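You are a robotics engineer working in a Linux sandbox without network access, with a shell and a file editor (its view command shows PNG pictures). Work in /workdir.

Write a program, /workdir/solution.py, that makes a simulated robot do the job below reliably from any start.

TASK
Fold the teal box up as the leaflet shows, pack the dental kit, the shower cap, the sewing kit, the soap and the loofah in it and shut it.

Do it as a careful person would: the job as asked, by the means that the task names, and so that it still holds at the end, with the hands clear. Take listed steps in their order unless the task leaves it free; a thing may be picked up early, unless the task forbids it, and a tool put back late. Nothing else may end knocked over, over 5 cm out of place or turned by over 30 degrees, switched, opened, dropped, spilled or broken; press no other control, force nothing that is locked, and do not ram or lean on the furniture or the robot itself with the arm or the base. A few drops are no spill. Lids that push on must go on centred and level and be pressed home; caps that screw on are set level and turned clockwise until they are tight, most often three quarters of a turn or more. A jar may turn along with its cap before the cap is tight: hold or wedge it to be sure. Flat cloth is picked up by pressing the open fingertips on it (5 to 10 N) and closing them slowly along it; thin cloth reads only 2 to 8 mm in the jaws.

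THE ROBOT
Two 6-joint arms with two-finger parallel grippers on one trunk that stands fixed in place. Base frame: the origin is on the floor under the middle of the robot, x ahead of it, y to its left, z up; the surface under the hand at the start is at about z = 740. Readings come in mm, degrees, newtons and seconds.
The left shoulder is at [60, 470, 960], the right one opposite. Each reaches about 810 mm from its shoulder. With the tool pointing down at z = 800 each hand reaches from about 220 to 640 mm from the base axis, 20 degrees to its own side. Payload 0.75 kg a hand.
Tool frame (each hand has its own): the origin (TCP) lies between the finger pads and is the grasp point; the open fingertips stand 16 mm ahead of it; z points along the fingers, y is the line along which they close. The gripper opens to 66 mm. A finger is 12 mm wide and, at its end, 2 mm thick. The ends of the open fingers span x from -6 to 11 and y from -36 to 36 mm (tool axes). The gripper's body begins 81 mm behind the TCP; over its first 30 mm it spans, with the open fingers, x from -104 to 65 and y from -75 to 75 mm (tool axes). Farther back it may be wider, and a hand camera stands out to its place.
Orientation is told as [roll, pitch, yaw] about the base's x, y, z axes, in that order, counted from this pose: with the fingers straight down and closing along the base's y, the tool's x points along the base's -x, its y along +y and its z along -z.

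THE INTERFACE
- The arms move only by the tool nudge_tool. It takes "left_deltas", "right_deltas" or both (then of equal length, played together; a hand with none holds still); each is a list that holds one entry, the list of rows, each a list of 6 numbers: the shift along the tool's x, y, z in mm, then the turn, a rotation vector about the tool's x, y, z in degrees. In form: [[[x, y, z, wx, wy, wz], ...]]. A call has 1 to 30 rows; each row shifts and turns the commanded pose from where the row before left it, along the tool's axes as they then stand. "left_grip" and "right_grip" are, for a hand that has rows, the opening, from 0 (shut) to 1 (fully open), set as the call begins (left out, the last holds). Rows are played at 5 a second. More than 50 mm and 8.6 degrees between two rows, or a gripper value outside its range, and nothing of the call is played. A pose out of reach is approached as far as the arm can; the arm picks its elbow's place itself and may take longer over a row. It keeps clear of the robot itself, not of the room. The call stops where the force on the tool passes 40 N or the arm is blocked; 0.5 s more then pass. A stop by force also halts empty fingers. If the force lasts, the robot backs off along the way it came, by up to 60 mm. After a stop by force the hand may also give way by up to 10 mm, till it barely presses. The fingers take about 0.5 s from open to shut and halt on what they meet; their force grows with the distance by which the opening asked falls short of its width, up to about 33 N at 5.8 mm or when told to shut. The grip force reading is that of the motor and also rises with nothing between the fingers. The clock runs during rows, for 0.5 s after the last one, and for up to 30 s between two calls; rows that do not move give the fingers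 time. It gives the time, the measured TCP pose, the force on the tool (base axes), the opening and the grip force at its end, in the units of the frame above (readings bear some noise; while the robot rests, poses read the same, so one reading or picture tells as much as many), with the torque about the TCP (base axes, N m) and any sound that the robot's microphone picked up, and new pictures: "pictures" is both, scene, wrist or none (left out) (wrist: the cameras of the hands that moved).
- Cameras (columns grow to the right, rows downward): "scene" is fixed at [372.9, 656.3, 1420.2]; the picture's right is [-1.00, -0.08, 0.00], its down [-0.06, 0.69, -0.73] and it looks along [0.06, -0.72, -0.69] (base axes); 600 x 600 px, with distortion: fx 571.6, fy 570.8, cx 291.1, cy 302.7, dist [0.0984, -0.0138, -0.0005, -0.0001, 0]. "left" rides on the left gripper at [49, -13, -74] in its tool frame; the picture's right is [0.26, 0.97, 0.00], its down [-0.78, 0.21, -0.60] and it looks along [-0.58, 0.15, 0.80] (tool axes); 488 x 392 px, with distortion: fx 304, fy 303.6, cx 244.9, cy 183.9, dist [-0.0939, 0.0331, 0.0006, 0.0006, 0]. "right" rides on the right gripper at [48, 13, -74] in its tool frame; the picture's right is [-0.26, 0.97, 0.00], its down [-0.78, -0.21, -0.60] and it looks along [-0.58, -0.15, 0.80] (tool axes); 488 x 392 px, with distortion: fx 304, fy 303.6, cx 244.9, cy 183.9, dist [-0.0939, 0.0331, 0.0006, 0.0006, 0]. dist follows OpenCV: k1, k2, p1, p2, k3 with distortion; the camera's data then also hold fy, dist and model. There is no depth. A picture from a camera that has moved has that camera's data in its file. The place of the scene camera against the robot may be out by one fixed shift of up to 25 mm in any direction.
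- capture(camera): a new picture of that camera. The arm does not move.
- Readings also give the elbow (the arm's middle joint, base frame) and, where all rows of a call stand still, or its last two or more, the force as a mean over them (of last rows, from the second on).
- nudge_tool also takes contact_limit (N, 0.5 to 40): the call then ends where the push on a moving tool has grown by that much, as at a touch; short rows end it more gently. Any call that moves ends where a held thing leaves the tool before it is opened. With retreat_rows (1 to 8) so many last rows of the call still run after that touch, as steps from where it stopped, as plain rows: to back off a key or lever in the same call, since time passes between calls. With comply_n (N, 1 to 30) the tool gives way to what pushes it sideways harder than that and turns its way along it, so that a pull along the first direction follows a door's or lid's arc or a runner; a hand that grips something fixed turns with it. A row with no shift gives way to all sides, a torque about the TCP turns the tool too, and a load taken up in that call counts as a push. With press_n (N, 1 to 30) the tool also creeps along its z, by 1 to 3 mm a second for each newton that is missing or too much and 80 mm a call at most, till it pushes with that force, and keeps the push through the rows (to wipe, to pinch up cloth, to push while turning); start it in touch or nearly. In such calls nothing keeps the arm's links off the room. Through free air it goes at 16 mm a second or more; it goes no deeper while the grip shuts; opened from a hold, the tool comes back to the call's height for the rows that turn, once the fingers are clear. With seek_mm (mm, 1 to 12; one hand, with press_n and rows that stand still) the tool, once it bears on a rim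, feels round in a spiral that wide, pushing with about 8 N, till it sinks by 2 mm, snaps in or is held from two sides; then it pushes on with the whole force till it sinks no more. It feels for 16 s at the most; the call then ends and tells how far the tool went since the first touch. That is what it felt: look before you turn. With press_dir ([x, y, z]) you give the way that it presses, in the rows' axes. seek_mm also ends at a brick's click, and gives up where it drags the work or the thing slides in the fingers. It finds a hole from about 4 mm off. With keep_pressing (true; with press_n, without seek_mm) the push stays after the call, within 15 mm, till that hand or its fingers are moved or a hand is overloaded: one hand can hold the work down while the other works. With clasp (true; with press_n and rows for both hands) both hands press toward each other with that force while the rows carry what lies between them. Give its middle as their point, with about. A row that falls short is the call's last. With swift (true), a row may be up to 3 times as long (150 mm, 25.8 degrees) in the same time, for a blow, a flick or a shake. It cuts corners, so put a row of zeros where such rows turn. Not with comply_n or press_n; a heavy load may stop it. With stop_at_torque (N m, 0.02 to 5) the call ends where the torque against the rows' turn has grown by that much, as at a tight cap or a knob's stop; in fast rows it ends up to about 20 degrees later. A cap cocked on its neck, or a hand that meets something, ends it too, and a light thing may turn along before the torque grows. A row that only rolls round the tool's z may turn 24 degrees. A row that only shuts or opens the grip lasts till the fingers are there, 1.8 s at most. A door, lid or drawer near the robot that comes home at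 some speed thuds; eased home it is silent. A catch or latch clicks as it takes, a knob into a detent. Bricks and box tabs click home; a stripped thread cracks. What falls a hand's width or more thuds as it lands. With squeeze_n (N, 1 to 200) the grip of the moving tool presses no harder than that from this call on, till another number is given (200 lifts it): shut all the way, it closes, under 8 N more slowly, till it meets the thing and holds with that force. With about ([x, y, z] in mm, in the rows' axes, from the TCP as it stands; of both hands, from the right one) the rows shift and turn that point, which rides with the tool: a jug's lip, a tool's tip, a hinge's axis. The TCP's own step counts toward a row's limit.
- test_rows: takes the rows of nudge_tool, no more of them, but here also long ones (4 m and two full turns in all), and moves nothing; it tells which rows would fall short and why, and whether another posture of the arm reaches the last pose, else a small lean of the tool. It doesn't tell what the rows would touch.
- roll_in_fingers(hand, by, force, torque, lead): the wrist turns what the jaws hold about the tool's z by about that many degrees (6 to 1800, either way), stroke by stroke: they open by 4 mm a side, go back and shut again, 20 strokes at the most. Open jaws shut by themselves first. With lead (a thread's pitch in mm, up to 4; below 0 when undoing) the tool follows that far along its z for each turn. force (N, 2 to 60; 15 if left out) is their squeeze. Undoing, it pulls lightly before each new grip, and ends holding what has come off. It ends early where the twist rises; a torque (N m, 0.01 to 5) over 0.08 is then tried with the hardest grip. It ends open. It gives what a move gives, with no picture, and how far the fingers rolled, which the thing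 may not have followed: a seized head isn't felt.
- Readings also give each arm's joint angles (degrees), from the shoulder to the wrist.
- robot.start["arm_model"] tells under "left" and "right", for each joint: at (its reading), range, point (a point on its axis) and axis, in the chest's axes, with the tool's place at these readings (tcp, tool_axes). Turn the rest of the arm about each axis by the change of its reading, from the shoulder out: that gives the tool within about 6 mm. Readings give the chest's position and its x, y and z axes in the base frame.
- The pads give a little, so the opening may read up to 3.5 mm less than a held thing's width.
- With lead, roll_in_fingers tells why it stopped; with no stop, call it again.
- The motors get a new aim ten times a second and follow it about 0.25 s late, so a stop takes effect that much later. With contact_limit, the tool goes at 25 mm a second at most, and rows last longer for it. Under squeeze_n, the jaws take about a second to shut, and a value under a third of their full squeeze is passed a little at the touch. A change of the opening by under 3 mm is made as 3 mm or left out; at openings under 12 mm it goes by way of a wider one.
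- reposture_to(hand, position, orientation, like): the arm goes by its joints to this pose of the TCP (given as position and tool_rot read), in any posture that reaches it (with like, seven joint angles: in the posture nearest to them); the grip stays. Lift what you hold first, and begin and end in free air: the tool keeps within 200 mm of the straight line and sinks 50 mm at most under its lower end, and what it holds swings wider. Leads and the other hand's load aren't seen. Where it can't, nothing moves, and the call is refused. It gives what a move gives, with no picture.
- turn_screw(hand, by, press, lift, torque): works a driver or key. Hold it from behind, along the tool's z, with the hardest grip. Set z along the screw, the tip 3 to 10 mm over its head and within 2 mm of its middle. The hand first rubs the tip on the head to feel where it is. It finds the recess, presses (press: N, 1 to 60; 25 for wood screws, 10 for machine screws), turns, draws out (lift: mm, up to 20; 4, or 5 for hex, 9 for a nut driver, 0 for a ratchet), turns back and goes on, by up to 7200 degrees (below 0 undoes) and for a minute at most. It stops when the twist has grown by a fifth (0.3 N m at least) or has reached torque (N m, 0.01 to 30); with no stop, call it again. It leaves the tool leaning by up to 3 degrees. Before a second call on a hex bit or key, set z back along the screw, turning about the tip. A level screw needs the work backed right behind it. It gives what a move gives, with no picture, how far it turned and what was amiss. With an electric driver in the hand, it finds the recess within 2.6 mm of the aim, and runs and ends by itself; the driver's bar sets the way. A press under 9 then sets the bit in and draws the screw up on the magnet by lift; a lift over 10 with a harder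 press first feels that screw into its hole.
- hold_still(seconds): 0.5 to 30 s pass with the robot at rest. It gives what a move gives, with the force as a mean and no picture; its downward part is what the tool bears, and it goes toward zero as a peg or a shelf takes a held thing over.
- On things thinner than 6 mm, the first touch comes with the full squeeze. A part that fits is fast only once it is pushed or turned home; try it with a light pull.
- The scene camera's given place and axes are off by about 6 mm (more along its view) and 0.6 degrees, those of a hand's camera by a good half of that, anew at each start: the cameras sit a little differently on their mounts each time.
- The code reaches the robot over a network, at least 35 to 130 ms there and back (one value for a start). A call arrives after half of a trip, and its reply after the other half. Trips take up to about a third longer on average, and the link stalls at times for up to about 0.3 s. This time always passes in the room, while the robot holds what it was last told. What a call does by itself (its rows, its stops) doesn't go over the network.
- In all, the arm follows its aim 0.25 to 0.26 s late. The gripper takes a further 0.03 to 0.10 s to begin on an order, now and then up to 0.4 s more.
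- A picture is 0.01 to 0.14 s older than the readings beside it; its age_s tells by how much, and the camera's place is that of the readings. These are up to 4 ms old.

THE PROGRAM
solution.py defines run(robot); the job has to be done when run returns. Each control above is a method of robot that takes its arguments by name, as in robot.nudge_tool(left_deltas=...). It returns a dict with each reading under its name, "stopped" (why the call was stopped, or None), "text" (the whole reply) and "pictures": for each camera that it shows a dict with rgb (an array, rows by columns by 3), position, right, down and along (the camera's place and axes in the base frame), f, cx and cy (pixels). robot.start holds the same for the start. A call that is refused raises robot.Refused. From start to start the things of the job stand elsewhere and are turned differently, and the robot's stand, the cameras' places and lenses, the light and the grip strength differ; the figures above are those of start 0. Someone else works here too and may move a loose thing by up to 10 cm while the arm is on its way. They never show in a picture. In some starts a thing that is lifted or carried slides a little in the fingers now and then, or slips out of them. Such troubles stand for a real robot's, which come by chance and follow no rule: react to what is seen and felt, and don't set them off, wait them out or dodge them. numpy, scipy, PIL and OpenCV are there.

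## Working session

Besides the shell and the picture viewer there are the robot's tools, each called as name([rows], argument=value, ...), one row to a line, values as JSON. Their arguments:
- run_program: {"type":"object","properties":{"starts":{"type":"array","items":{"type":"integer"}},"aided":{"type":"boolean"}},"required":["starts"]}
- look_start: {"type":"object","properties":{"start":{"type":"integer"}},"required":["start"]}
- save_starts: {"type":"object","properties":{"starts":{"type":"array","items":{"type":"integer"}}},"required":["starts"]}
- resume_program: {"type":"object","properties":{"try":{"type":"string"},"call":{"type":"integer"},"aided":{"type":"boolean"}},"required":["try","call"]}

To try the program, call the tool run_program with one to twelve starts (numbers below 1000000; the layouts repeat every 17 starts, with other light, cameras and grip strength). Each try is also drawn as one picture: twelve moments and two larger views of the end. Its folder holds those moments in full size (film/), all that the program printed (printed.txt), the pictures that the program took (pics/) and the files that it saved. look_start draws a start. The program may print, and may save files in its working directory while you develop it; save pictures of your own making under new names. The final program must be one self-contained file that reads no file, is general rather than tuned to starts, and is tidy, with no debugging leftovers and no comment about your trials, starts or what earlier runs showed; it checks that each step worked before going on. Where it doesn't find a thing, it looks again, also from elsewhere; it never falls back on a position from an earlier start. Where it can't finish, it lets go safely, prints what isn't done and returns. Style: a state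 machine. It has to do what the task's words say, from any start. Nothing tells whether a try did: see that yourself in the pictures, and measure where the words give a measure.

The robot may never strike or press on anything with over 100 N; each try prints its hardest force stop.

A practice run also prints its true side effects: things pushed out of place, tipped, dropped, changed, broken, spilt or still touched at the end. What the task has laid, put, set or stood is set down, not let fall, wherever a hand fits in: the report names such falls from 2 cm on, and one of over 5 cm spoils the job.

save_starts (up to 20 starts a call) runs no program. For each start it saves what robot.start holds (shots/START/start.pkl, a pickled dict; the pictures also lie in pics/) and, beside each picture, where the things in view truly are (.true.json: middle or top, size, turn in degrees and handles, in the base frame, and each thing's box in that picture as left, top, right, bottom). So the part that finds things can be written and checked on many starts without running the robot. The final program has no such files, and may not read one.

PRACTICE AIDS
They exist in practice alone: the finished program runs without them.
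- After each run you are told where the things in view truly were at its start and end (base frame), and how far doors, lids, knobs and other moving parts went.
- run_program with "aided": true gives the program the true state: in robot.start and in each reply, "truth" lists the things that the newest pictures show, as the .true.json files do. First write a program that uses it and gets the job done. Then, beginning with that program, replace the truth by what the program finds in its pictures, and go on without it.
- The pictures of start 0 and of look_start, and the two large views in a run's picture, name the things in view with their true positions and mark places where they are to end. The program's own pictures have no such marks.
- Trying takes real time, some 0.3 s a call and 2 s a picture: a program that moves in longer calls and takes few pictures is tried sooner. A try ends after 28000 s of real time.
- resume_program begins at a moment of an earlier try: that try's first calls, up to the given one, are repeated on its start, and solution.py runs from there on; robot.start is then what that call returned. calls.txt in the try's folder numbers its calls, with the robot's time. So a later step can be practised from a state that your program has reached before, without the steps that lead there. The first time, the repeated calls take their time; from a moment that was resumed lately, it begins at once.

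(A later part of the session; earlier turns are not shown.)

```bash
cd /workdir && cat src/p4_motion.py src/p5_strokes.py
```

```text
# ------------------------------------------------------------------ moving

MID = (0, 0, TIP)
NO_LOAD = (0, 0, 0, *MID)
LEEWAYS = (22, 13, 6)


class Arm:
    """Turns wanted true tool poses and pushes into commands for soft joints with friction."""
    FRICTION = np.array([.17, .71, .48, .2, .23, .19])
    SAG = np.array([0, -.16, -.07, -.3, -.5, 0])
    STIFFNESS = np.radians([90, 255, 250, 45, 70, 20]) * 1000

    def __init__(self, name, reading):
        self.name = name
        self.offsets = np.zeros(6)
        self.opening = OPEN
        self.read(reading)
        self.restart()
        self.command = self.setpoint(self.aim, self.load)

    def read(self, reading):
        turn = Rotation.from_euler('xyz', reading[self.name + '_tool_rot'], degrees=True).as_matrix()
        self.reported = rigid(reading[self.name + '_position'], turn) @ DOWN
        self.q = ik(self.name, self.reported)
        self.width = reading[self.name + '_gripper_width']
        self.force = np.linalg.norm(reading[self.name + '_wrist_force'])

    def restart(self):
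        """After a stop the robot goes on from where it is, and makes up for most of its sag."""
        self.command, self.sure = fk(self.name, self.q + .62 * self.give(self.q, np.array(NO_LOAD))), False
        self.aim = self.pose()
        self.bias = np.zeros(3)
        self.way = np.zeros(6)
        self.load = np.array(NO_LOAD, float)
        self.last = self.q.copy()

    def pose(self):
        return fk(self.name, self.q + self.offsets)

    def error(self):
        return self.pose()[:3, 3] - self.aim[:3, 3]

    def trim(self):
        """Makes up for the error that the tool has in free air."""
        self.bias = self.bias - np.clip(self.error(), -6, 6)

    def give(self, q, load):
        """How far the joints yield to the arm's weight and to a load (force, point in the tool frame) that it pushes with."""
        waist, elbow, fore, wrist, tool = links(self.name, q)
        points = np.array([F[:3, 3] for F in (waist, waist, elbow, fore, fore, fore)])
        axes = np.array([F[:3, k] for F, k in ((waist, 2), (waist, 1), (waist, 1), (fore, 2), (fore, 1), (tool, 2))])
        masses = ((points[0] + points[2]) / 2, .8, 2), ((points[2] + points[3]) / 2, .7, 3), (points[3] + tool[:3, :3] @ [-6, 0, 80], .8, 6)
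        weight = sum(kg * np.cross(at - points, [0, 0, -9.81e-3]) * (np.arange(6) < n)[:, None] for at, kg, n in masses)
        return np.cross(axes, apply(tool, load[3:]) - points) @ load[:3] / self.STIFFNESS + self.SAG * (weight * axes).sum(1)

    def setpoint(self, M, load):
        """The command that brings the tool to M while it pushes with a load."""
        q = ik(self.name, shift(*self.bias) @ M)
        give = self.give(q, load)
        q -= self.offsets
        moved = abs(q - self.last) > .06
        self.way = np.where(moved, np.sign(q - self.last), self.way)
        self.last = np.where(moved, q, self.last)
        return fk(self.name, q + give + self.FRICTION * self.way)

    def commands(self, path, load):
        """Commands along a path, over which the load changes evenly to the given one."""
        begin = self.load
        self.load = begin if load is None else np.array(load, float)
        out = [self.command]
        for i, M in enumerate(path):
            out += line(out[-1], self.setpoint(M, begin + (self.load - begin) * (i + 1) / len(path)), 49, 8.5)
        self.aim = path[-1]
        return out[1:]


def route(hand, A, B, room, wanted):
    """Rows from A to B that keep room(poses) at the wanted mm, or at what the ends have; None if there are none."""
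    rng = np.random.default_rng(0)
    t = np.linspace(0, 1, 25)[:, None]
    lifts = np.array([0, 40, 90, 150, 220])[:, None] * np.linspace(0, 1, 7)
    up, down = ik(hand, shift(z=lifts) @ A), ik(hand, shift(z=lifts[:, ::-1]) @ B)
    swerves = np.r_[np.zeros((1, 6)), rng.normal(size=(40, 6)) * [16, 12, 12, 20, 15, 30] * rng.uniform(.3, 1.3, (40, 1))]
    tries = np.array([np.r_[u[:-1], u[-1] + t * (d[0] - u[-1]) + np.sin(np.pi * t) * s, d[1:]] for u, d in zip(up, down) for s in swerves])
    poses = fk(hand, tries)
    turn = np.degrees(np.arccos(np.clip((np.einsum('...ij,...ij', poses[:, 1:, :3, :3], poses[:, :-1, :3, :3]) - 1) / 2, -1, 1)))
    rows = np.cumsum(np.c_[np.zeros(len(tries)), np.maximum(norm(np.diff(poses[..., :3, 3], axis=1)) / 42, turn / 7.6) + 1e-6], 1)
    first, last = room(np.array([A, B]))
    need = np.minimum(wanted, np.minimum(first + 3 * rows, last + 3 * (rows[:, -1:] - rows)) - 2)
    for batch in np.split(np.argsort(rows[:, -1]), [2, 12, 50]):
        for k in batch[(room(poses[batch]) >= need[batch]).all(1)][:1]:
            at = np.linspace(0, rows[k, -1], int(rows[k, -1]) + 2)[1:]
            return list(fk(hand, np.column_stack([np.interp(at, rows[k], q) for q in tries[k].T])))


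class Hands:
    """Both arms, with the cameras."""

    def __init__(self, robot):
        self.robot = robot
        self.arm = {h: Arm(h, robot.start) for h in HANDS}
        self.cargo = {h: np.zeros((0, 4)) for h in HANDS}
        self.clicks = 0
        self.take(robot.start)
        self.mount = {v.camera: v.mount for v in self.views if v.camera in HANDS}

    def take(self, reply):
        self.clicks += reply['text'].count('click')
        if 'left_position' in reply:
            self.readings = reply
            for arm in self.arm.values():
                arm.read(reply)
        self.views = [View(c, p, self.arm.get(c)) for c, p in (reply.get('pictures') or {}).items()]
        return reply

    def capture(self, *cameras):
        views = []
        for camera in cameras:
            self.take(self.robot.capture(camera=camera))
            views += self.views
        return views

    def laden(self, hand):
        return len(self.cargo[hand]) > 0 and self.arm[hand].width > 10

    def settle(self, hand):
        """Rows are relative, and stops change the robot's command; in free air a move by the joints sets it anew."""
        arm = self.arm[hand]
        if arm.sure and norm(arm.error()) < 5:
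            return
        turn = Rotation.from_matrix((arm.command @ DOWN)[:3, :3]).as_euler('xyz', degrees=True)
        with contextlib.suppress(self.robot.Refused):
            self.take(self.robot.reposture_to(hand=hand, position=arm.command[:3, 3].tolist(), orientation=turn.tolist(),
                                              like=self.readings[hand + '_joint angles']))
            arm.sure = True

    def move(self, paths, loads={}, grips={}, **options):
        """Plays a path for each given hand; raises Blocked where the robot stops."""
        commands = {h: self.arm[h].commands(path, loads.get(h)) for h, path in paths.items()}
        n = max(map(len, commands.values()))
        for i in range(0, n, 30):
            args = {k: v for k, v in options.items() if v is not None}
            for h, c in commands.items():
                arm = self.arm[h]
                c = [arm.command] + (c + c[-1:] * (n - len(c)))[i:i + 30]
                args[h + '_deltas'] = [[untwist(inv(A) @ B).tolist() for A, B in zip(c, c[1:])]]
                arm.command = c[-1]
                if grips.get(h) is not None:
                    args[h + '_grip'] = grips[h] / OPEN
                    arm.opening = grips[h]
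            reply = self.take(self.robot.nudge_tool(**args))
            if reply['stopped'] or 'out of reach' in reply['text']:
                for h in HANDS:
                    if reply['stopped'] or h + ' hand out of reach' in reply['text']:
                        self.arm[h].restart()
                raise Blocked(reply['stopped'] or 'out of reach')
        return reply

    def go(self, hand, *goals, mm=25., deg=6., least=1, load=None, grip=None, **options):
        """Takes one hand through some poses in straight lines."""
        path = [self.arm[hand].aim]
        for goal in goals:
            path += line(path[-1], goal, mm, deg, least)
        return self.move({hand: path[1:]}, {hand: load}, {hand: grip}, **options)

    def stay(self, hand, rows, **options):
        return self.go(hand, self.arm[hand].aim, least=rows, **options)

    def room(self, hand, poses, blocks, other=None, opening=OPEN):
        """How far (mm) a hand at these poses keeps from its limits, the blocks and the other arm."""
        balls = arm_balls(hand, poses, np.r_[hand_balls(opening), self.cargo[hand]])
        room = np.minimum(reach(hand, poses, self.arm[hand].offsets) + 8, gap(balls, blocks + [TABLE_TOP]))
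        if other is not None:
            room = np.minimum(room, apart(arm_balls(hand, poses), arm_balls(OTHER[hand], other)) - 6)
        return room

    def rest(self, hand, blocks):
        """A pose on the hand's own side, out of the other's way."""
        x, y, z, spin = grid((270, 330, 400), (260, 340, 420, 500), (930, 1000), range(0, 360, 30)).T
        poses = shift(x, y * np.sign(SHOULDER[hand][1]), z) @ rot('z', spin) @ DOWN
        return poses[np.argmax(np.minimum(self.room(hand, poses, blocks), 40) + y / 30 - self.effort(hand, poses) / 4)]

    def travel(self, goals, blocks, grips={}):
        """Takes one hand or both through free air to their goals, by way of their rests if need be."""
        if self.cross(goals, blocks, grips):
            return
        for h in goals:
            self.cross({h: self.rest(h, blocks)}, blocks, {})
        if not any(self.cross(goals, blocks, grips, wanted) for wanted in LEEWAYS):
            raise Failed('no free way for the ' + ' and '.join(goals) + ' hand')

    def cross(self, goals, blocks, grips, wanted=LEEWAYS[0]):
        """Moves the hands together if they can, else in turn; tells whether there was a way."""
        now = {h: self.arm[h].aim for h in HANDS}
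        opening = {h: max(self.arm[h].opening, grips.get(h, 0)) for h in HANDS}

        def way(h, other):
            if other is None or apart(arm_balls(h, goals[h]), arm_balls(OTHER[h], other)) > 8:
                return route(h, now[h], goals[h], lambda poses: self.room(h, poses, blocks, other, opening[h]), wanted)

        def plans():
            if len(goals) == 2:
                paths = {h: way(h, None) for h in HANDS}
                if all(paths.values()):
                    n = max(map(len, paths.values()))
                    balls = [arm_balls(h, np.array(p + p[-1:] * (n - len(p)))) for h, p in paths.items()]
                    room = apart(*balls)
                    if room.min() >= min(35, room[0] - 1, room[-1] - 1):
                        yield [paths]
                for h, g in OTHER.items():
                    yield [{h: way(h, now[g])}, {g: way(g, goals[h])}]
            else:
                yield [{h: way(h, now[OTHER[h]]) for h in goals}]

        for plan in plans():
            if all(all(paths.values()) for paths in plan):
                for h in goals:
                    self.arm[h].bias = np.zeros(3)
                for paths in plan:
                    self.move({h: p + p[-1:] for h, p in paths.items()}, dict.fromkeys(paths, NO_LOAD), grips)
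                    for h in paths:
                        self.settle(h)
                return True
        return False

    def outlooks(self, hand, target, distances):
        """Tool poses from which the hand's camera looks down at a point."""
        heading, lean, spin, distance = grid(range(0, 360, 45), (8, 25, 42), range(0, 360, 30), distances).T
        M = rot('z', heading) @ rot('y', lean) @ rot('z', spin) @ DOWN
        camera = M @ self.mount[hand]
        M[:, :3, 3] = target - camera[:, :3, 3] - distance[:, None] * camera[:, :3, 2]
        return M[camera[:, 2, 2] < -.55]

    def effort(self, hand, poses):
        """About how many rows it takes to get to these poses."""
        arm = self.arm[hand]
        return (abs(ik(hand, poses) - ik(hand, arm.aim)) / [5, 5, 6, 9, 8, 8]).max(-1)
# ------------------------------------------------------------------ the folds
# A stroke is given in the frame of a crease: u across it and out, v along it, w up.

OUTER, INNER = (0, OPEN / 2, TIP), (0, -OPEN / 2 - 1, TIP)
ACROSS = rigid((0, 0, 0), [[0, 1, 0], [1, 0, 0], [0, 0, -1]])
ROLL = 16

# The hand goes through the poses while its point pushes with the force; then it does what the duty names.
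Move = namedtuple('Move', 'poses force point grip mm rows duty')


def move(*poses, force=(0, 0, 0), point=OUTER, grip=None, mm=6, rows=1, duty=None):
    return Move(poses, np.array(force, float), np.array(point, float), grip, mm, rows, duty)


def pad(u, v, w, lean=0, roll=0, yaw=0, point=OUTER):
    """The tool pose that has this point of a finger at u, v, w, with the jaws across the crease."""
    return shift(u, v, w) @ rot('z', yaw) @ rot('x', roll) @ rot('y', lean) @ ACROSS @ shift(*-np.array(point, float))


def at_rest(angle):
    """The angle to which a crease springs back from this one."""
    return .585 * angle - 4.5


def corner(s):
    """The corner of the fingertip that has got under the card."""
    return 6 * s, OPEN / 2, TIP - 12 * sind(ROLL)


def on_edge(u, w, lean, s):
    return pad(u, 12.5 * s, w, lean, -ROLL * s, 10 * s, corner(s))


def on_face(r, angle, s, lean=7):
    lean, roll = np.interp(angle, (105, 165), (lean, max(25, lean + 8))), np.interp(angle, (105, 165), (ROLL, 10))
    return pad(r * cosd(angle) + 1.5 * sind(angle), 6 * s, 1.5 + r * sind(angle) - 1.5 * cosd(angle), lean, -roll * s)


def get_under(length, s, push, lean=7):
    """One corner of a fingertip lifts the card's edge by friction, and the other walks in under it."""
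    first, u, w = (-6 * s, OPEN / 2, TIP), length - push / 4, 12 * sind(ROLL)

    def at(u, w, roll, yaw=-10):
        return pad(u, 0, w, lean, roll * s, yaw * s, first)

    return [move(at(length + 12, 45, 3), grip=OPEN),
            move(at(length + 8, 12, 3), mm=9, duty='aim'),
            move(at(length + 7, 0, 3), mm=4),
            move(force=(0, 0, -6), point=first, rows=2, duty='feel'),
            move(at(length + 7, 2, 3), at(length + 1, -.5, 3), point=first, mm=2),
            move(at(u, 0, 3), force=(-push, 0, -4), point=first, mm=2, rows=3, duty='edge'),
            move(at(u, w / 2, -ROLL / 2), force=(-push, 0, -3), point=first, duty='stay low'),
            move(at(u, w, -ROLL), force=(-push, 0, -3), point=first, duty='stay low'),
            move(at(u, w, -ROLL, 0), on_edge(u, w + 1, lean, s), force=(-push, 0, 0), point=corner(s), mm=25, duty='rise')]


def lift(length, start, s, push, lean):
    """Raises a panel by its edge from where it rests to 55 degrees."""
    def at(angle, out=0):
        return on_edge((length - 2) * cosd(angle) + 1.5 * sind(angle) + out, length * sind(angle), lean + min(8, angle / 1.5), s)

    first = np.degrees(5 / length)
    if start < first:
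        moves = get_under(length, s, push, lean)
    else:
        below = max(min(start, 55) - 2 * first, first / 2)
        moves = [move(shift(z=55) @ at(below, 12), grip=OPEN), move(at(below, 12), mm=12)]
    angles = [a for a in (2 * first, 3.2 * first, 25, 35, 45, 55) if a > min(start, 54)]
    return moves + [move(*map(at, angles), force=(-.8 * push, 0, 0), point=corner(s), mm=length / 13)]


def bend(length, r, start, top, press, s, lean):
    """Folds a short panel over to the top angle, so that it springs back to about upright."""
    moves = lift(length, start, s, 10, lean)
    for angles, force in (((78,), (-5, 0, -1)), ((95, 115), (-6, 0, -3)), ((130, 145), (-4, 0, -6)), ((160, 176), (-1, 0, -press))):
        if angles[0] < top:
            moves.append(move(*[on_face(r, min(a, top), s, lean) for a in angles], force=force))
    last = moves[-1]
    back = [on_face(r, a, s, lean) for a in (150, 125, 100, 80, 60) if at_rest(top) - 30 < a < top]
    return moves + [move(force=last.force, rows=10, duty='gauge'), move(*back, mm=10), move(shift(z=60) @ back[-1], mm=25)]


def twist_ear(start, turn, tilt):
    """Pinches an ear by its upper edge and twists it far round; u, v, w are those of its upright hinge."""
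    def at(angle, w=38):
        return rot('z', angle * turn) @ pad(0, 40 * turn, w, roll=tilt * turn, point=MID)

    start = min(start + 15, 80) if start > 10 else -20
    return [move(at(start, 85), grip=60 if start < 60 else 36),
            move(at(start, 62), mm=9, duty='aim'),
            move(at(start), mm=9),
            move(grip=0, rows=3, duty='pinched'),
            move(*map(at, np.linspace(start, 168, 12)[1:]), mm=25),
            move(rows=8, duty='pinched'),
            move(*map(at, np.linspace(168, 90, 6)[1:]), mm=25),
            move(grip=30, rows=2),
            move(at(90, 95), mm=25)]


def raise_front(front, turn, s):
    """Breaks the double crease at the top of the front wall, then raises the wall."""
    def at(u, w, lean):
        return pad(u, 6 * s, w, lean, -8 * s)

    if turn > 25:
        u = max(51 * cosd(front) + 57 * cosd(front + turn), 56) + 14
        moves = [move(at(u, 90, 8), grip=OPEN), move(at(u, 22, 8), at(62, 30, 5), mm=10)]
    else:
        moves = get_under(107.7, s, 7) + [
            move(on_edge(105, 13, 10, s), on_edge(102, 26, 15, s), on_edge(96, 40, 15, s), force=(-7, 0, 0), point=corner(s), mm=5),
            move(on_edge(88, 50, 13, s), on_edge(77, 53, 10, s), on_edge(66, 47, 5, s), force=(-7, 0, -2), point=corner(s), mm=5)]
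    return moves + [move(at(55, 37, 0), at(33, 32, 4), force=(-6, 0, -2), mm=5),
                    move(force=(-5, 0, -2), rows=3),
                    move(at(50, 35, 6), at(74, 28, 12), at(68, 12, 20), mm=9),
                    move(at(58, 4, 22), force=(-5, 0, -1), mm=5),
                    move(at(56, 9, 22), at(53, 17, 22), force=(-7, 0, 3), mm=5),
                    move(at(48, 29, 22), at(40, 39, 22), at(27, 49, 22), force=(-7, 0, -1.5), mm=5),
                    move(at(50, 40, 18), at(66, 28, 12), mm=12),
                    move(at(70, 110, 12), mm=25)]


def roll_over(front, roll):
    """One finger holds the front wall upright while the other rolls the inner wall over the ears and into the slots."""
    def outer(u, w, lean, opening):
        return pad(u, 0, w, lean, roll, point=(0, opening / 2, TIP))

    def under(angle):
        r = np.interp(angle, (20, 85), (46, 41))
        return outer(r * cosd(angle), 1.5 + r * sind(angle), np.interp(angle, (10, 85), (20, 42)), OPEN)

    def astride(opening, w, lean=0, u=1.5, force=(0, 0, 0), **options):
        return move(outer(u, w, lean, max(opening, 10)), grip=opening, force=force, point=MID, **options)

    start = np.clip(front - 12, 8, 50)
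    clear = under(start) @ shift(y=9)
    return [move(clear @ shift(z=-85), grip=OPEN),
            move(clear @ shift(z=-55), mm=10, duty='aim'),
            move(clear, mm=12),
            move(*map(under, np.linspace(start, 85, 7)), force=(-5, 0, 0)),
            *[astride(opening, 42, 42, 3, (-5, 0, -1)) for opening in (59, 52, 45, 39)],
            astride(39, 43, 24, 2, (-4, 0, -2)),
            astride(39, 37, 4, force=(-2, 0, -6)),
            astride(32, 30, force=(-2, 0, -8), rows=3),
            astride(32, 5, force=(-2, 0, -7), mm=4),
            astride(22, 5, force=(-1, 0, -4), rows=3),
            astride(13, 5, force=(0, 0, -3), rows=3),
            astride(0, 5, rows=3),
            move(outer(1.5, 5, 7, 10), outer(1.5, 5, -10, 10), point=MID, grip=0, rows=6, duty='click'),
            move(rows=2, duty='gripped'),
            move(grip=30, rows=2),
            move(outer(1.5, 20, 0, 10), outer(1.5, 80, 0, 10), mm=20)]


def press_home(v, roll):
    """Presses the top of the front wall down until its tabs click."""
    def at(w):
        return pad(-7, v, w + 2 * abs(sind(roll)), 0, roll, 90, MID)

    return ([move(at(85), grip=0), move(at(65), mm=7, duty='aim'), move(at(55), mm=4)] +
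            [move(force=(0, 0, -n), point=MID, rows=4) for n in (12, 22)] + [move(at(65), mm=5), move(at(110), mm=25)])


def tip_up(start, lean, roll):
    """Bends the crease of the back wall, which is held flat, by pushing the tray over by its front wall."""
    def at(angle, out=0):
        return shift(*apply(rot('y', angle), (-175 - out, 0, 35))) @ pad(0, 0, 1.5, -np.interp(angle, (0, 90), (40, lean)), roll, point=MID)

    def push(*angles, force=8, **options):
        return move(*map(at, angles), force=apply(rot('y', angles[-1]), (force, 0, 0)), point=MID, **options)

    moves = [move(shift(z=60) @ at(start, 16), grip=0), move(at(start, 16), mm=12, duty='aim'), move(at(start), mm=4), push(start, rows=3)]
    moves += [push(a - 10, a, mm=11) for a in (15, 35, 55, 75, 92) if a > start + 10]
    return moves + [push(93, rows=8), push(85, 75, 65, force=6, mm=14), push(55, 45, force=4, mm=12),
                    move(at(45, 12), mm=4), move(shift(z=50) @ at(45, 30), mm=25)]


def shut_lid(back, lid, roll):
    """Draws the lid over by its far corner, squeezes the flap in behind the front wall and presses the lid home."""
    def on(back, lid, inset, lean=0, opening=OPEN):
        a = back + lid
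        u = 51.1 * cosd(back) + (163.1 - inset) * cosd(a) + 1.5 * sind(a)
        w = 1.5 + 51.1 * sind(back) + (163.1 - inset) * sind(a) - 1.5 * cosd(a)
        return pad(u, 0, w, lean, roll, point=(0, opening / 2 + 1, TIP))

    def hook(back, lid):
        return shift(z=-22) @ on(back, lid, 0) if back + lid < 90 else on(back, lid, 24)

    def tuck(angle, opening, force=(0, 0, 0), **options):
        angle = max(angle, back + lid)
        return move(on(87, angle - 87, 50, 149 - angle + .6 * (opening - 49), opening), grip=opening, force=force, point=MID, mm=4, **options)

    swing = [(b, l) for b, l in ((55, 3), (65, 7), (75, 10), (85, 12), (90, 22), (90, 34), (90, 43), (90, 52)) if b + l > back + lid]
    if swing:
        start = shift(10) @ hook(back, lid)
        moves = [move(shift(z=80) @ start, grip=OPEN), move(start, mm=15), move(*[hook(*k) for k in swing], force=(-1, 0, -.5), mm=16)]
    else:
        moves = [move(shift(z=70) @ on(back, lid, 50), grip=OPEN), move(shift(z=25) @ on(back, lid, 50), mm=12)]
    if back + lid < 170:
        moves += [tuck(145, OPEN, np.multiply((1.5, 0, -1.5), bool(swing)), duty='aim'),
                  tuck(148, 58, (4, 0, -2.5), rows=4),
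                  tuck(150, 49, (6, 0, -3.5), rows=4, duty='squeeze'),
                  tuck(154, 49, (6, 0, -3), rows=3, duty='squeeze'),
                  tuck(159, 49, (6, 0, -3), rows=3),
                  tuck(169, 49, (6, 0, -2), duty='sunk'),
                  tuck(170, OPEN, (0, 0, -1))]
    return moves + [move(on(87, 85, 50, 0), force=(0, 0, -1.5), mm=4, rows=3, duty='release'),
                    move(on(87, 88, 51, 5), force=(0, 0, -1.5), mm=4, rows=3, duty='stay low'),
                    move(on(87, 92.5, 52, 7), force=(0, 0, -1.5), mm=3),
                    move(force=(0, 0, -1.5), rows=20),
                    move(shift(z=8) @ on(87, 93, 52, 7), mm=4),
                    move(shift(z=90) @ on(87, 93, 52, 7), mm=25)]
```

```bash
cd /workdir && cat src/p6_plan.py
```

```text
# ------------------------------------------------------------------ planning

SIDES = ['right', 'left']
EARS = [f'{side}_{end}_ear' for end in ('front', 'back') for side in SIDES]
TRAY = SIDES + EARS + ['front', 'top', 'inner']
LID_PARTS = ['right_wing', 'left_wing', 'flap']
STAGES = [SIDES, EARS, ['front'], ['inner'], ['tabs'], ['back'], LID_PARTS]
WALL_TOP, STANDING = 54.1, 65
ENOUGH, AMPLE = 12, 20

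Stroke = namedtuple('Stroke', 'frame moves flip cost')
Plan = namedtuple('Plan', 'score margin hand stroke hold')


def poses_of(stroke):
    return stroke.frame @ np.array([M for m in stroke.moves for M in m.poses]) @ rot('z', stroke.flip)


def pressing(spots, tilts):
    """Poses in which the shut fingers stand on these spots, with the spot and the tilt of each."""
    turns = np.r_[grid([0], [0], range(0, 360, 90)), grid(range(0, 360, 45), tilts, range(0, 360, 90))]
    heading, tilt, spin = np.tile(turns, (len(spots), 1)).T
    spots = np.repeat(spots, len(turns), 0)
    return shift(*spots.T) @ shift(z=5 * sind(tilt)) @ rot('z', heading) @ rot('y', tilt) @ rot('z', spin) @ shift(z=TIP) @ DOWN, spots, tilt


def snagging(poses):
    """Whether fingers in these poses lie so flat that their thin ends would catch in the card."""
    return abs(poses[..., 2, 1]) > .6


def slippery(poses):
    """Whether fingers that stand in these poses touch with their smooth flank instead of their pads."""
    return poses[..., 2, 0] < -.4


def places_of(rows):
    """The frames of footprints at rows of x, y and yaw."""
    return shift(rows[..., 0], rows[..., 1], TABLE) @ rot('z', rows[..., 2])


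def tipping(state, tilt):
    """The states of the box while it is rocked about its back crease to this tilt."""
    return [BOX.state(state, tilt=t) for t in np.linspace(state[4], tilt, int(np.ceil(abs(tilt - state[4]) / 4)) + 1)]


def wall_grips(state):
    """Poses that pinch a standing wall of the box, in the frame of its base, each with a cost."""
    walls = [(side, 0, state[BOX.index(side)]) for side in SIDES if state[BOX.index(side)] > STANDING]
    if state[BOX.index('top')] > 80:
        walls.append(('front', -3.4, 90))
    level = BOX.state(unplaced(state), tilt=0)
    grips = [(BOX.crease(level, wall) @ rot('y', 90 - angle) @ pad(u, v, 30, roll=roll, point=MID) @ rot('z', flip),
              abs(v) / 25 + abs(roll) / 10 + 5 * (wall == 'front'))
             for wall, u, angle in walls for v, roll, flip in grid((-45, 0, 45), range(-45, 46, 15), (0, 180))]
    lid = BOX.blocks(level, TRAY + ['base'])
    return [(pose, cost) for pose, cost in grips if gap(placed(hand_balls(36), pose @ shift(z=np.array([0, -30, -60]))), lid).min() > 3]


class Step:
    """One fold of the box in this state: the strokes that make it, and where the other hand may hold the box down.

    All is given in the frame of the box's footprint.
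    """

    def __init__(self, name, state):
        self.name = name
        self.before = BOX.state(unplaced(state), tilt=state[BOX.index('back')] * (name in LID_PARTS + ['back']))
        self.strokes, self.spots, self.press, self.tilts = [], None, 0, (20, 35, 50)
        self.swept, self.failures, self.share, self.tolerance = [], [], .8, 6
        kind = ('side' if name in SIDES else 'ear' if name in EARS else 'lid_part' if name in LID_PARTS else name)
        self.after = BOX.state(self.before, **getattr(self, 'design_' + kind)())
        self.states = [self.before, *self.swept, self.after]
        self.keys = np.array([P[np.linspace(0, len(P) - 1, 14).round().astype(int)] for P in map(poses_of, self.strokes)])
        self.cost = np.array([[s.cost] for s in self.strokes], float)
        self.pair = 99 + 0 * self.cost
        if self.press:
            self.choose_holds()

    def vary(self, failures, slips):
        """Has what has failed tried in another way, and a hand that has slipped off the front wall stand farther in."""
        self.cost = self.cost + np.random.default_rng(failures).uniform(0, 6 * min(failures, 2), self.cost.shape)
        if self.name == 'shut':
            self.holds = shift(y=min(slips, 3)) @ self.holds

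    def angle(self, part):
        return self.before[BOX.index(part)]

    def achieved(self, state, lenient):
        """Whether the box in this state shows the fold."""
        def angle(*parts):
            return sum(state[BOX.index(part)] for part in parts)

        if self.name in ('inner', 'tabs'):
            return angle('front') > 78 and angle('top', 'inner') > 160
        if self.name == 'shut':
            return angle('back', 'lid') > 174 and angle('flap') > 80
        least = {'front': 12, 'back': 24, 'flap': 40}.get(self.name, 85.5 if self.name in SIDES and not lenient else 80)
        return angle(self.name) > least and (self.name != 'front' or angle('top', 'inner') > 48)

    def add(self, frame, moves, cost=0):
        self.strokes += [Stroke(frame, moves, flip, cost) for flip in (0, 180)]

    def sweep(self, part, passed, failed):
        self.swept += [BOX.state(self.before, **{part: a}) for a in passed]
        self.failures += [BOX.state(self.before, **{part: a}) for a in failed]

    def design_side(self):
        crease = BOX.crease(self.before, self.name)
        for v, s, lean in itertools.product((-58, 0, 58), (1, -1), (7, 22)):
            self.add(crease @ shift(y=v - 6 * s), bend(51.5, 42, self.angle(self.name), 166, 15, s, lean), abs(v) / 30 + lean / 5)
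        self.spots, self.press = grid(range(-60, 61, 30), (-110, -60, -30, 0, 30, 60, 110), [3]), 22
        self.sweep(self.name, (45, 125, 165), range(0, 80, 12))
        return {self.name: 88, self.name + '_front_ear': -36, self.name + '_back_ear': -36}

    def design_ear(self):
        x, y = BOX.hinges[BOX.names.index(self.name)][:2, 3]
        turn = np.sign(x * y)
        for tilt in (0, 12):
            self.add(shift(x, y) @ rot('z', 0 if x > 0 else 180), twist_ear(self.angle(self.name), turn, tilt), tilt / 6)
        self.spots, self.press = grid((-75, -35, 0, 35, 75), (-178, -155, -115, -55, -20, 20, 55, 115, 160, 200), [3]), 15
        self.sweep(self.name, (30, 160), range(-40, 60, 15))
        return {self.name: 90}

    def design_front(self):
        for v, s in itertools.product((-12, 0, 12), (1, -1)):
            moves = raise_front(self.angle('front'), self.angle('top') + self.angle('inner'), s)
            self.add(BOX.crease(self.before, 'front') @ shift(y=v - 6 * s), moves, abs(v) / 8)
        self.spots, self.press = grid(range(-60, 61, 20), (0, 20, 40, 55), [3]), 20
        self.swept = [BOX.state(self.before, front=60, top=45, inner=20)]
        self.failures = [BOX.state(self.before, front=f, top=t, inner=t) for f in (0, 25) for t in (0, 12, 25, 40) if f + t < 65]
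        return dict(front=29, top=45, inner=20)

    def design_inner(self):
        for v, roll in itertools.product((-10, 0, 10), (-12, 0, 12)):
            self.add(BOX.crease(self.before, 'front') @ shift(y=v), roll_over(self.angle('front'), roll), abs(v) / 6 + abs(roll) / 4)
        self.spots, self.press = grid(range(-60, 61, 20), (15, 35, 55), [3]), 16
        self.swept = [BOX.state(self.before, front=88, top=45, inner=20)]
        self.failures = [BOX.state(self.before, front=f, top=t, inner=t) for f in (20, 45, 65, 80) for t in (33, 52, 70)]
        return dict(dict.fromkeys(TRAY, 90), top=82, inner=97)

    def design_tabs(self):
        for v, roll in itertools.product((-20, 0, 20), (-20, 0, 20)):
            self.add(BOX.crease(self.before, 'front') @ shift(y=v), press_home(v, roll), abs(v) / 10 + abs(roll) / 4)
        self.failures = [BOX.state(self.before, front=f, top=50, inner=55) for f in (45, 60, 80)]
        return dict.fromkeys(TRAY, 90)

    def design_back(self):
        def tipped(*angles):
            return [BOX.state(self.before, back=a, tilt=a) for a in angles]

        crease = BOX.crease(tipped(0)[0], 'back')
        for v, lean, roll in itertools.product((-35, 0, 35), (15, 40), (-25, 0, 25)):
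            self.add(crease @ shift(y=v), tip_up(max(0, self.angle('back')), lean, roll), abs(v) / 20 + abs(roll) / 8 + lean / 20)
        self.spots, self.press, self.tilts = grid((-18, 0, 18), (108, 116), [3]), 20, (35, 50)
        self.swept, self.failures = tipped(25, 70, 92), tipped(0, 12, 24, 48) + [BOX.state(self.before, back=45, tilt=0)]
        return dict(back=36, tilt=36)

    def design_lid_part(self):
        self.before[BOX.index('lid')] = 0
        top, offsets = (105, (-45, 0, 45)) if self.name == 'flap' else (172, (-20, 0, 20))
        for v, s, lean in itertools.product(offsets, (1, -1), (7, 22)):
            self.add(BOX.crease(self.before, self.name) @ shift(y=v), bend(43.3, 32, self.angle(self.name), top, 9, s, lean), abs(v) / 30 + lean / 5)
        self.spots, self.press = grid(range(-60, 61, 30), (195, 220, 250, 275) + (110, 160) * (self.name != 'flap'), [3]), 20
        self.sweep(self.name, (45, 90, top), range(0, int(at_rest(top)) - 10, 12))
        return {self.name: at_rest(top)}

    def design_shut(self):
        for v, roll in itertools.product((-45, -15, 15, 45), (-24, -12, 0, 12, 24)):
            moves = shut_lid(self.angle('back'), self.angle('lid'), roll)
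            self.add(BOX.crease(self.before, 'back') @ shift(y=v), moves, abs(v) / 30 + abs(roll) / 5)
        self.spots, self.press, self.tilts = grid(range(-45, 46, 15), [-78.5], [WALL_TOP]), 18, (50, 62)
        self.share, self.tolerance = .45, 1.3
        self.swept = [BOX.state(self.before, back=90, lid=a, flap=f) for a, f in ((0, 58), (30, 58), (56, 58), (66, 90), (80, 90))]
        self.failures = [BOX.state(self.before, back=b, lid=a, flap=90 if a + b > 160 else 58) for b in (47, 70, 88) for a in range(0, 85, 10)]
        if self.angle('back') + self.angle('lid') > 160:
            self.before[BOX.index('flap')] = 90
        return dict(back=90, lid=90, flap=90, right_wing=92, left_wing=92)

    def within_reach(self, places):
        """A quick test of places for the box: whether the wrists could be near enough to the shoulders."""
        def near(hand, poses):
            wrists = poses[..., :3, 3] - HAND * poses[..., :3, 2]
            shoulders = np.einsum('nji,nj->ni', places[:, :3, :3], SHOULDER[hand] - places[:, :3, 3])
            return np.any([(norm(shoulders[:, None] - w) < 592).all(1) for w in wrists], 0)

        return np.any([near(hand, self.keys) & (near(other, self.holds[::3, None]) if self.press else True) for hand, other in OTHER.items()], 0)

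    def choose_holds(self):
        """Keeps the poses of the holding hand that are clear of the card and of the working hand."""
        holds, spots, tilt = pressing(self.spots, self.tilts)
        balls = hand_balls(0)
        card = [block for s in self.states[:-1] for block in BOX.blocks(s)]
        clear = gap(placed(balls[balls[:, 2] < 0], holds), card + [(shift(z=-500), TABLE_TOP[1])]) >= 3
        clear &= ~snagging(holds)
        holds, spots, tilt = holds[clear], spots[clear], tilt[clear]
        hull, radii = placed(HULL, holds)
        pair = np.array([np.min([apart(placed(HULL, M), (hull, radii)) for M in keys[::2]], 0) for keys in self.keys])
        offside = np.array([abs(apply(inv(s.frame), spots)[:, 1]) for s in self.strokes]) * (self.name not in EARS)
        pair[offside > (62 if self.name == 'shut' else 90)] = -99
        used = pair.max(0) >= ENOUGH
        self.holds, self.spots, self.pair = holds[used], spots[used], pair[:, used]
        self.cost = self.cost + (tilt / 7 + offside / 8 + 10 * slippery(holds))[:, used]


class Chart:
    """The places to which the box in this state can slide, as rows of x, y and yaw, with the ways there."""

    def __init__(self, room, state):
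        self.room, self.state, self.walled = room, state, max(state[BOX.index(side)] for side in SIDES) > STANDING
        here = state[[0, 1, 3]]
        cells = grid(range(-30, 31), range(-45, 46), range(-30, 31) if self.walled else [0])
        rows = here + cells * [16, 16, 6]
        reached = np.min([norm(rows[:, :2] - at[:2]) for at in SHOULDER.values()], 0) < 760
        cells = cells[reached & (rows[:, 0] > min(230, here[0] - 1)) & (abs(rows[:, 1] - 60) < max(330, abs(here[1] - 60) + 1)) | ~cells.any(1)]
        cells = cells[np.argsort(norm(cells), kind='stable')]
        clear = room.fits(state, places_of(here + cells * [16, 16, 6]))
        free = clear >= min(6, clear[0] - 2)
        self.rows = here + cells[free] * [16, 16, 6]
        i, j = cKDTree(cells[free]).query_pairs(1.8, output_type='ndarray').T
        lengths = norm((self.rows[i] - self.rows[j]) * [1, 1, 2]) * (1 + 6 / np.clip(clear[free][j], 2, 30))
        graph = csr_matrix((lengths, (i, j)), shape=(len(self.rows),) * 2)
        self.far, self.before = csgraph.dijkstra(graph, False, 0, return_predecessors=True)

    def way(self, k):
        """The states of the box along a smooth way to a place."""
        way = [k]
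        while way[-1]:
            way.append(self.before[way[-1]])
        way = self.rows[way[::-1]]
        for _ in range(30 * (len(way) > 2)):
            smooth = (way[:-2] + way[1:-1] + way[2:]) / 3
            ok = self.room.fits(self.state, places_of(smooth)) >= np.minimum(self.room.fits(self.state, places_of(way[1:-1])), 16)
            way[1:-1][ok] = smooth[ok]
        return [BOX.state(self.state, x=x, y=y, yaw=yaw) for x, y, yaw in way]


class Room:
    """The table with what stands on it; tells where the box may lie and how the hands can work on it."""

    def __init__(self, desk, leaflet, offsets):
        self.desk, self.board, self.offsets = stand(desk), [], offsets
        behind = walls(self.desk, {0: DESK[0] - 10, 90: DESK[1] - 10, -90: DESK[1] - 10})
        self.fixtures = leaflet_blocks(stand(leaflet), 10) + [wall for wall in behind if gap((np.array([*SHOULDER.values()]), 600), [wall]) < 0]

    def inside(self, points):
        """How far points lie within the table's edges."""
        return (DESK - abs(apply(inv(self.desk), points)[..., :2])).min(-1)

    def fits(self, state, places):
        """The room (mm) around the box in this state when its footprint is at these places."""
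        if len(places) > 2000:
            return np.concatenate([self.fits(state, part) for part in np.array_split(places, len(places) // 1000)])
        rim = BOX.rim_points(BOX.frames(unplaced(state)))[::7]
        raised = rim[rim[:, 2] > 12]
        room = gap((apply(places, rim), 0), self.fixtures + self.board + [COLUMN])
        if len(raised):
            room = np.minimum(room, gap((apply(places, raised), 0), [DECK]))
        middle = (0, 200 if state[4] > 20 else 0, 0)
        return np.minimum(room, self.inside(apply(places, [middle])[..., 0, :]) - 50)

    def free(self, hand, poses, opening=OPEN, board=True, sunk=0):
        """The room left to a hand at work, which keeps off the board too unless it works there."""
        room = reach(hand, poses, self.offsets[hand], sunk)
        near = room > 0
        balls = arm_balls(hand, poses[near], hand_balls(opening))
        room[near] = np.minimum(room[near], gap(balls, self.fixtures + self.board * board) + 4)
        return room

    def plan(self, step, place, least=ENOUGH, thorough=True):
        """The best way to do a step with the box at this place, if there is one."""
        keys, plans = place @ step.keys, []
        tips = apply(keys, [OUTER, INNER])
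        footed = np.where(tips[..., 2] < TABLE + 6, self.inside(tips) - 15, 99).min((1, 2))
        for hand, other in OTHER.items():
            margin = np.minimum(np.minimum(self.free(hand, keys).min(1) * unbroken(hand, keys), footed)[:, None], step.pair)
            if step.press:
                margin[:, (margin.max(0) < least) | (self.inside(apply(place, step.spots)) < 25)] = -99
                used = margin.max(0) >= least
                margin[:, used] = np.minimum(margin[:, used], self.free(other, place @ step.holds[used], 0, sunk=12))
            score = np.where(margin < least, -np.inf, np.minimum(margin, 28) - step.cost)
            for k in np.argsort(-score, axis=None)[:30 if thorough else 1]:
                i, j = np.unravel_index(k, score.shape)
                if score[i, j] == -np.inf:
                    break
                hold, m = step.holds[j] if step.press else None, min(margin[i, j], 28)
                if step.press and thorough:
                    m = min(m, apart(arm_balls(hand, keys[i]), arm_balls(other, place @ hold)).min())
                if m >= least:
                    plans.append(Plan(m - step.cost[i, j], m, hand, step.strokes[i], hold))
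        return max(plans, key=lambda p: p.score, default=None)

    def roomy(self, states, chart):
        """The numbers of the places on a chart where these states of the box fit, shuffled, each with a value."""
        places = places_of(chart.rows)
        clear = np.where(np.isfinite(chart.far), 30., 0)
        for s in states:
            ok = clear >= ENOUGH
            clear[ok] = np.minimum(clear[ok], self.fits(s, places[ok]))
        fitting = np.random.default_rng(0).permutation(np.flatnonzero(clear >= ENOUGH))
        return fitting, (clear / 3 - chart.far / 35)[fitting]

    def workplaces(self, step, chart):
        """Values and numbers of places on a chart where a step can be done."""
        places, rated = places_of(chart.rows), []
        fitting, values = self.roomy(step.states[::-1], chart)
        near = step.within_reach(places[fitting])
        for k, value in zip(fitting[near][:2000], values[near]):
            plan = len(rated) < 120 and self.plan(step, places[k], AMPLE - 4, False)
            if plan:
                rated.append((value + 2 * plan.score, k))
        return [(value, k) for value, k in sorted(rated, reverse=True)[:60] if self.plan(step, places[k], AMPLE - 4)]

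    def ranked(self, rated, steps, chart):
        """The numbers of rated places, the best first: those where as many of these steps as may be can follow."""
        def worth(value, k):
            plans = (self.suits(step, places_of(chart.rows[k]), AMPLE - 4, False) for step in steps)
            return value + sum(6 + plan.score / 3 for plan in itertools.takewhile(bool, plans))

        return [k for _, k in sorted(rated, key=lambda pair: -worth(*pair))]

    def suits(self, step, place, least=ENOUGH, thorough=True):
        """Like plan, where the box also has room for the step."""
        if min(self.fits(s, place[None])[0] for s in step.states) >= least - 8:
            return self.plan(step, place, least, thorough)

    def best_hand(self, paths, costs, opening, board=True):
        """The hand and the number of the path that it can follow best, if there is any."""
        margins = np.array([self.free(hand, paths, opening, board).min(1) * unbroken(hand, paths) for hand in HANDS])
        score = np.where(margins >= ENOUGH, np.minimum(margins, 28) - costs, -np.inf)
        h, k = np.unravel_index(score.argmax(), score.shape)
        return (HANDS[h], k) if score[h, k] > -np.inf else None

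    def legs(self, states):
        """Hands with their paths that pinch a wall and take the box through these states, and the state after each."""
        if not wall_grips(states[0]):
            return None
        grips, costs = map(np.array, zip(*wall_grips(states[0])))
        paths = np.array([BOX.frames(s)[0] for s in states]) @ grips[:, None]
        legs, first = [], 0
        while first < len(states) - 1:
            margins = np.array([self.free(hand, paths[:, first:], 36) for hand in HANDS])
            jumps = np.array([abs(np.diff(ik(hand, paths[:, first:]), axis=1)).max(-1) > 60 for hand in HANDS])
            margins = np.minimum.accumulate(np.where(np.insert(jumps, 0, False, -1), 0, margins), -1)
            steady = [s[4] in (states[0][4], states[-1][4]) for s in states[first:]]
            ends = np.flatnonzero((margins >= ENOUGH + 2).any((0, 1)) & steady)
            if not ends.any() or len(legs) == 4:
                return None
            h, k = np.unravel_index(np.argmax(np.minimum(margins[..., ends[-1]], 28) - costs - 99 * (margins[..., ends[-1]] < ENOUGH)), margins.shape[:2])
            legs.append((HANDS[h], paths[k, first:first + ends[-1] + 1], states[first + ends[-1]]))
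            first += ends[-1]
        return legs

    def slide(self, spots, way, blocks, gripping):
        """A hand and its path that set the shut fingers on one of the spots, clear of the blocks, and take them along a way."""
        poses, spots, tilt = pressing(spots, (15, 30, 42, 52))
        clear = np.min([gap(placed(hand_balls(0), shift(z=z) @ poses), blocks) for z in (0, 15, 30)], 0)
        usable = (clear > 3) & (gap(placed(hand_balls(0)[1:7], poses), [TABLE_TOP]) > 0) & ~((slippery(poses) | snagging(poses)) & gripping)
        cost = tilt / 6 + norm(spots - spots.mean(0)) / 25 - np.minimum(clear, 18)
        paths = shift(*way.T) @ poses[usable, None]
        best = usable.any() and self.best_hand(paths[:, ::max(1, len(way) // 4)], cost[usable], 0, False)
        return (best[0], paths[best[1]]) if best else None

    def shove(self, shape, state, heading, distance, turn, blocks, height=0):
        """A hand and its path that push a cuboid by its side: in line with its middle, or so far aside that it turns as wanted."""
        way, aside = apply(rot('z', heading), [(1, 0, 0), (0, -1, 0)])
        normals = apply(rot('z', state[3]), [(1, 0, 0), (0, 1, 0), (-1, 0, 0), (0, -1, 0)])
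        k = np.argmax(normals @ way / np.tile(shape.size[:2], 2))
        slant = normals[k] @ way
        if slant < cosd(29):
            return None
        for off in (np.clip(100 * np.radians(turn) / np.expm1(distance / 170), -25, 25), 0):
            spot = state[:3] + [0, 0, height] + off * aside - way * (shape.size[k % 2] / 2 + 16 + off * aside @ normals[k]) / slant
            push = self.slide(spot[None], np.linspace(0, distance + 11 / slant, 9)[:, None] * way, blocks + shape.blocks(state), False)
            if push:
                return push
```

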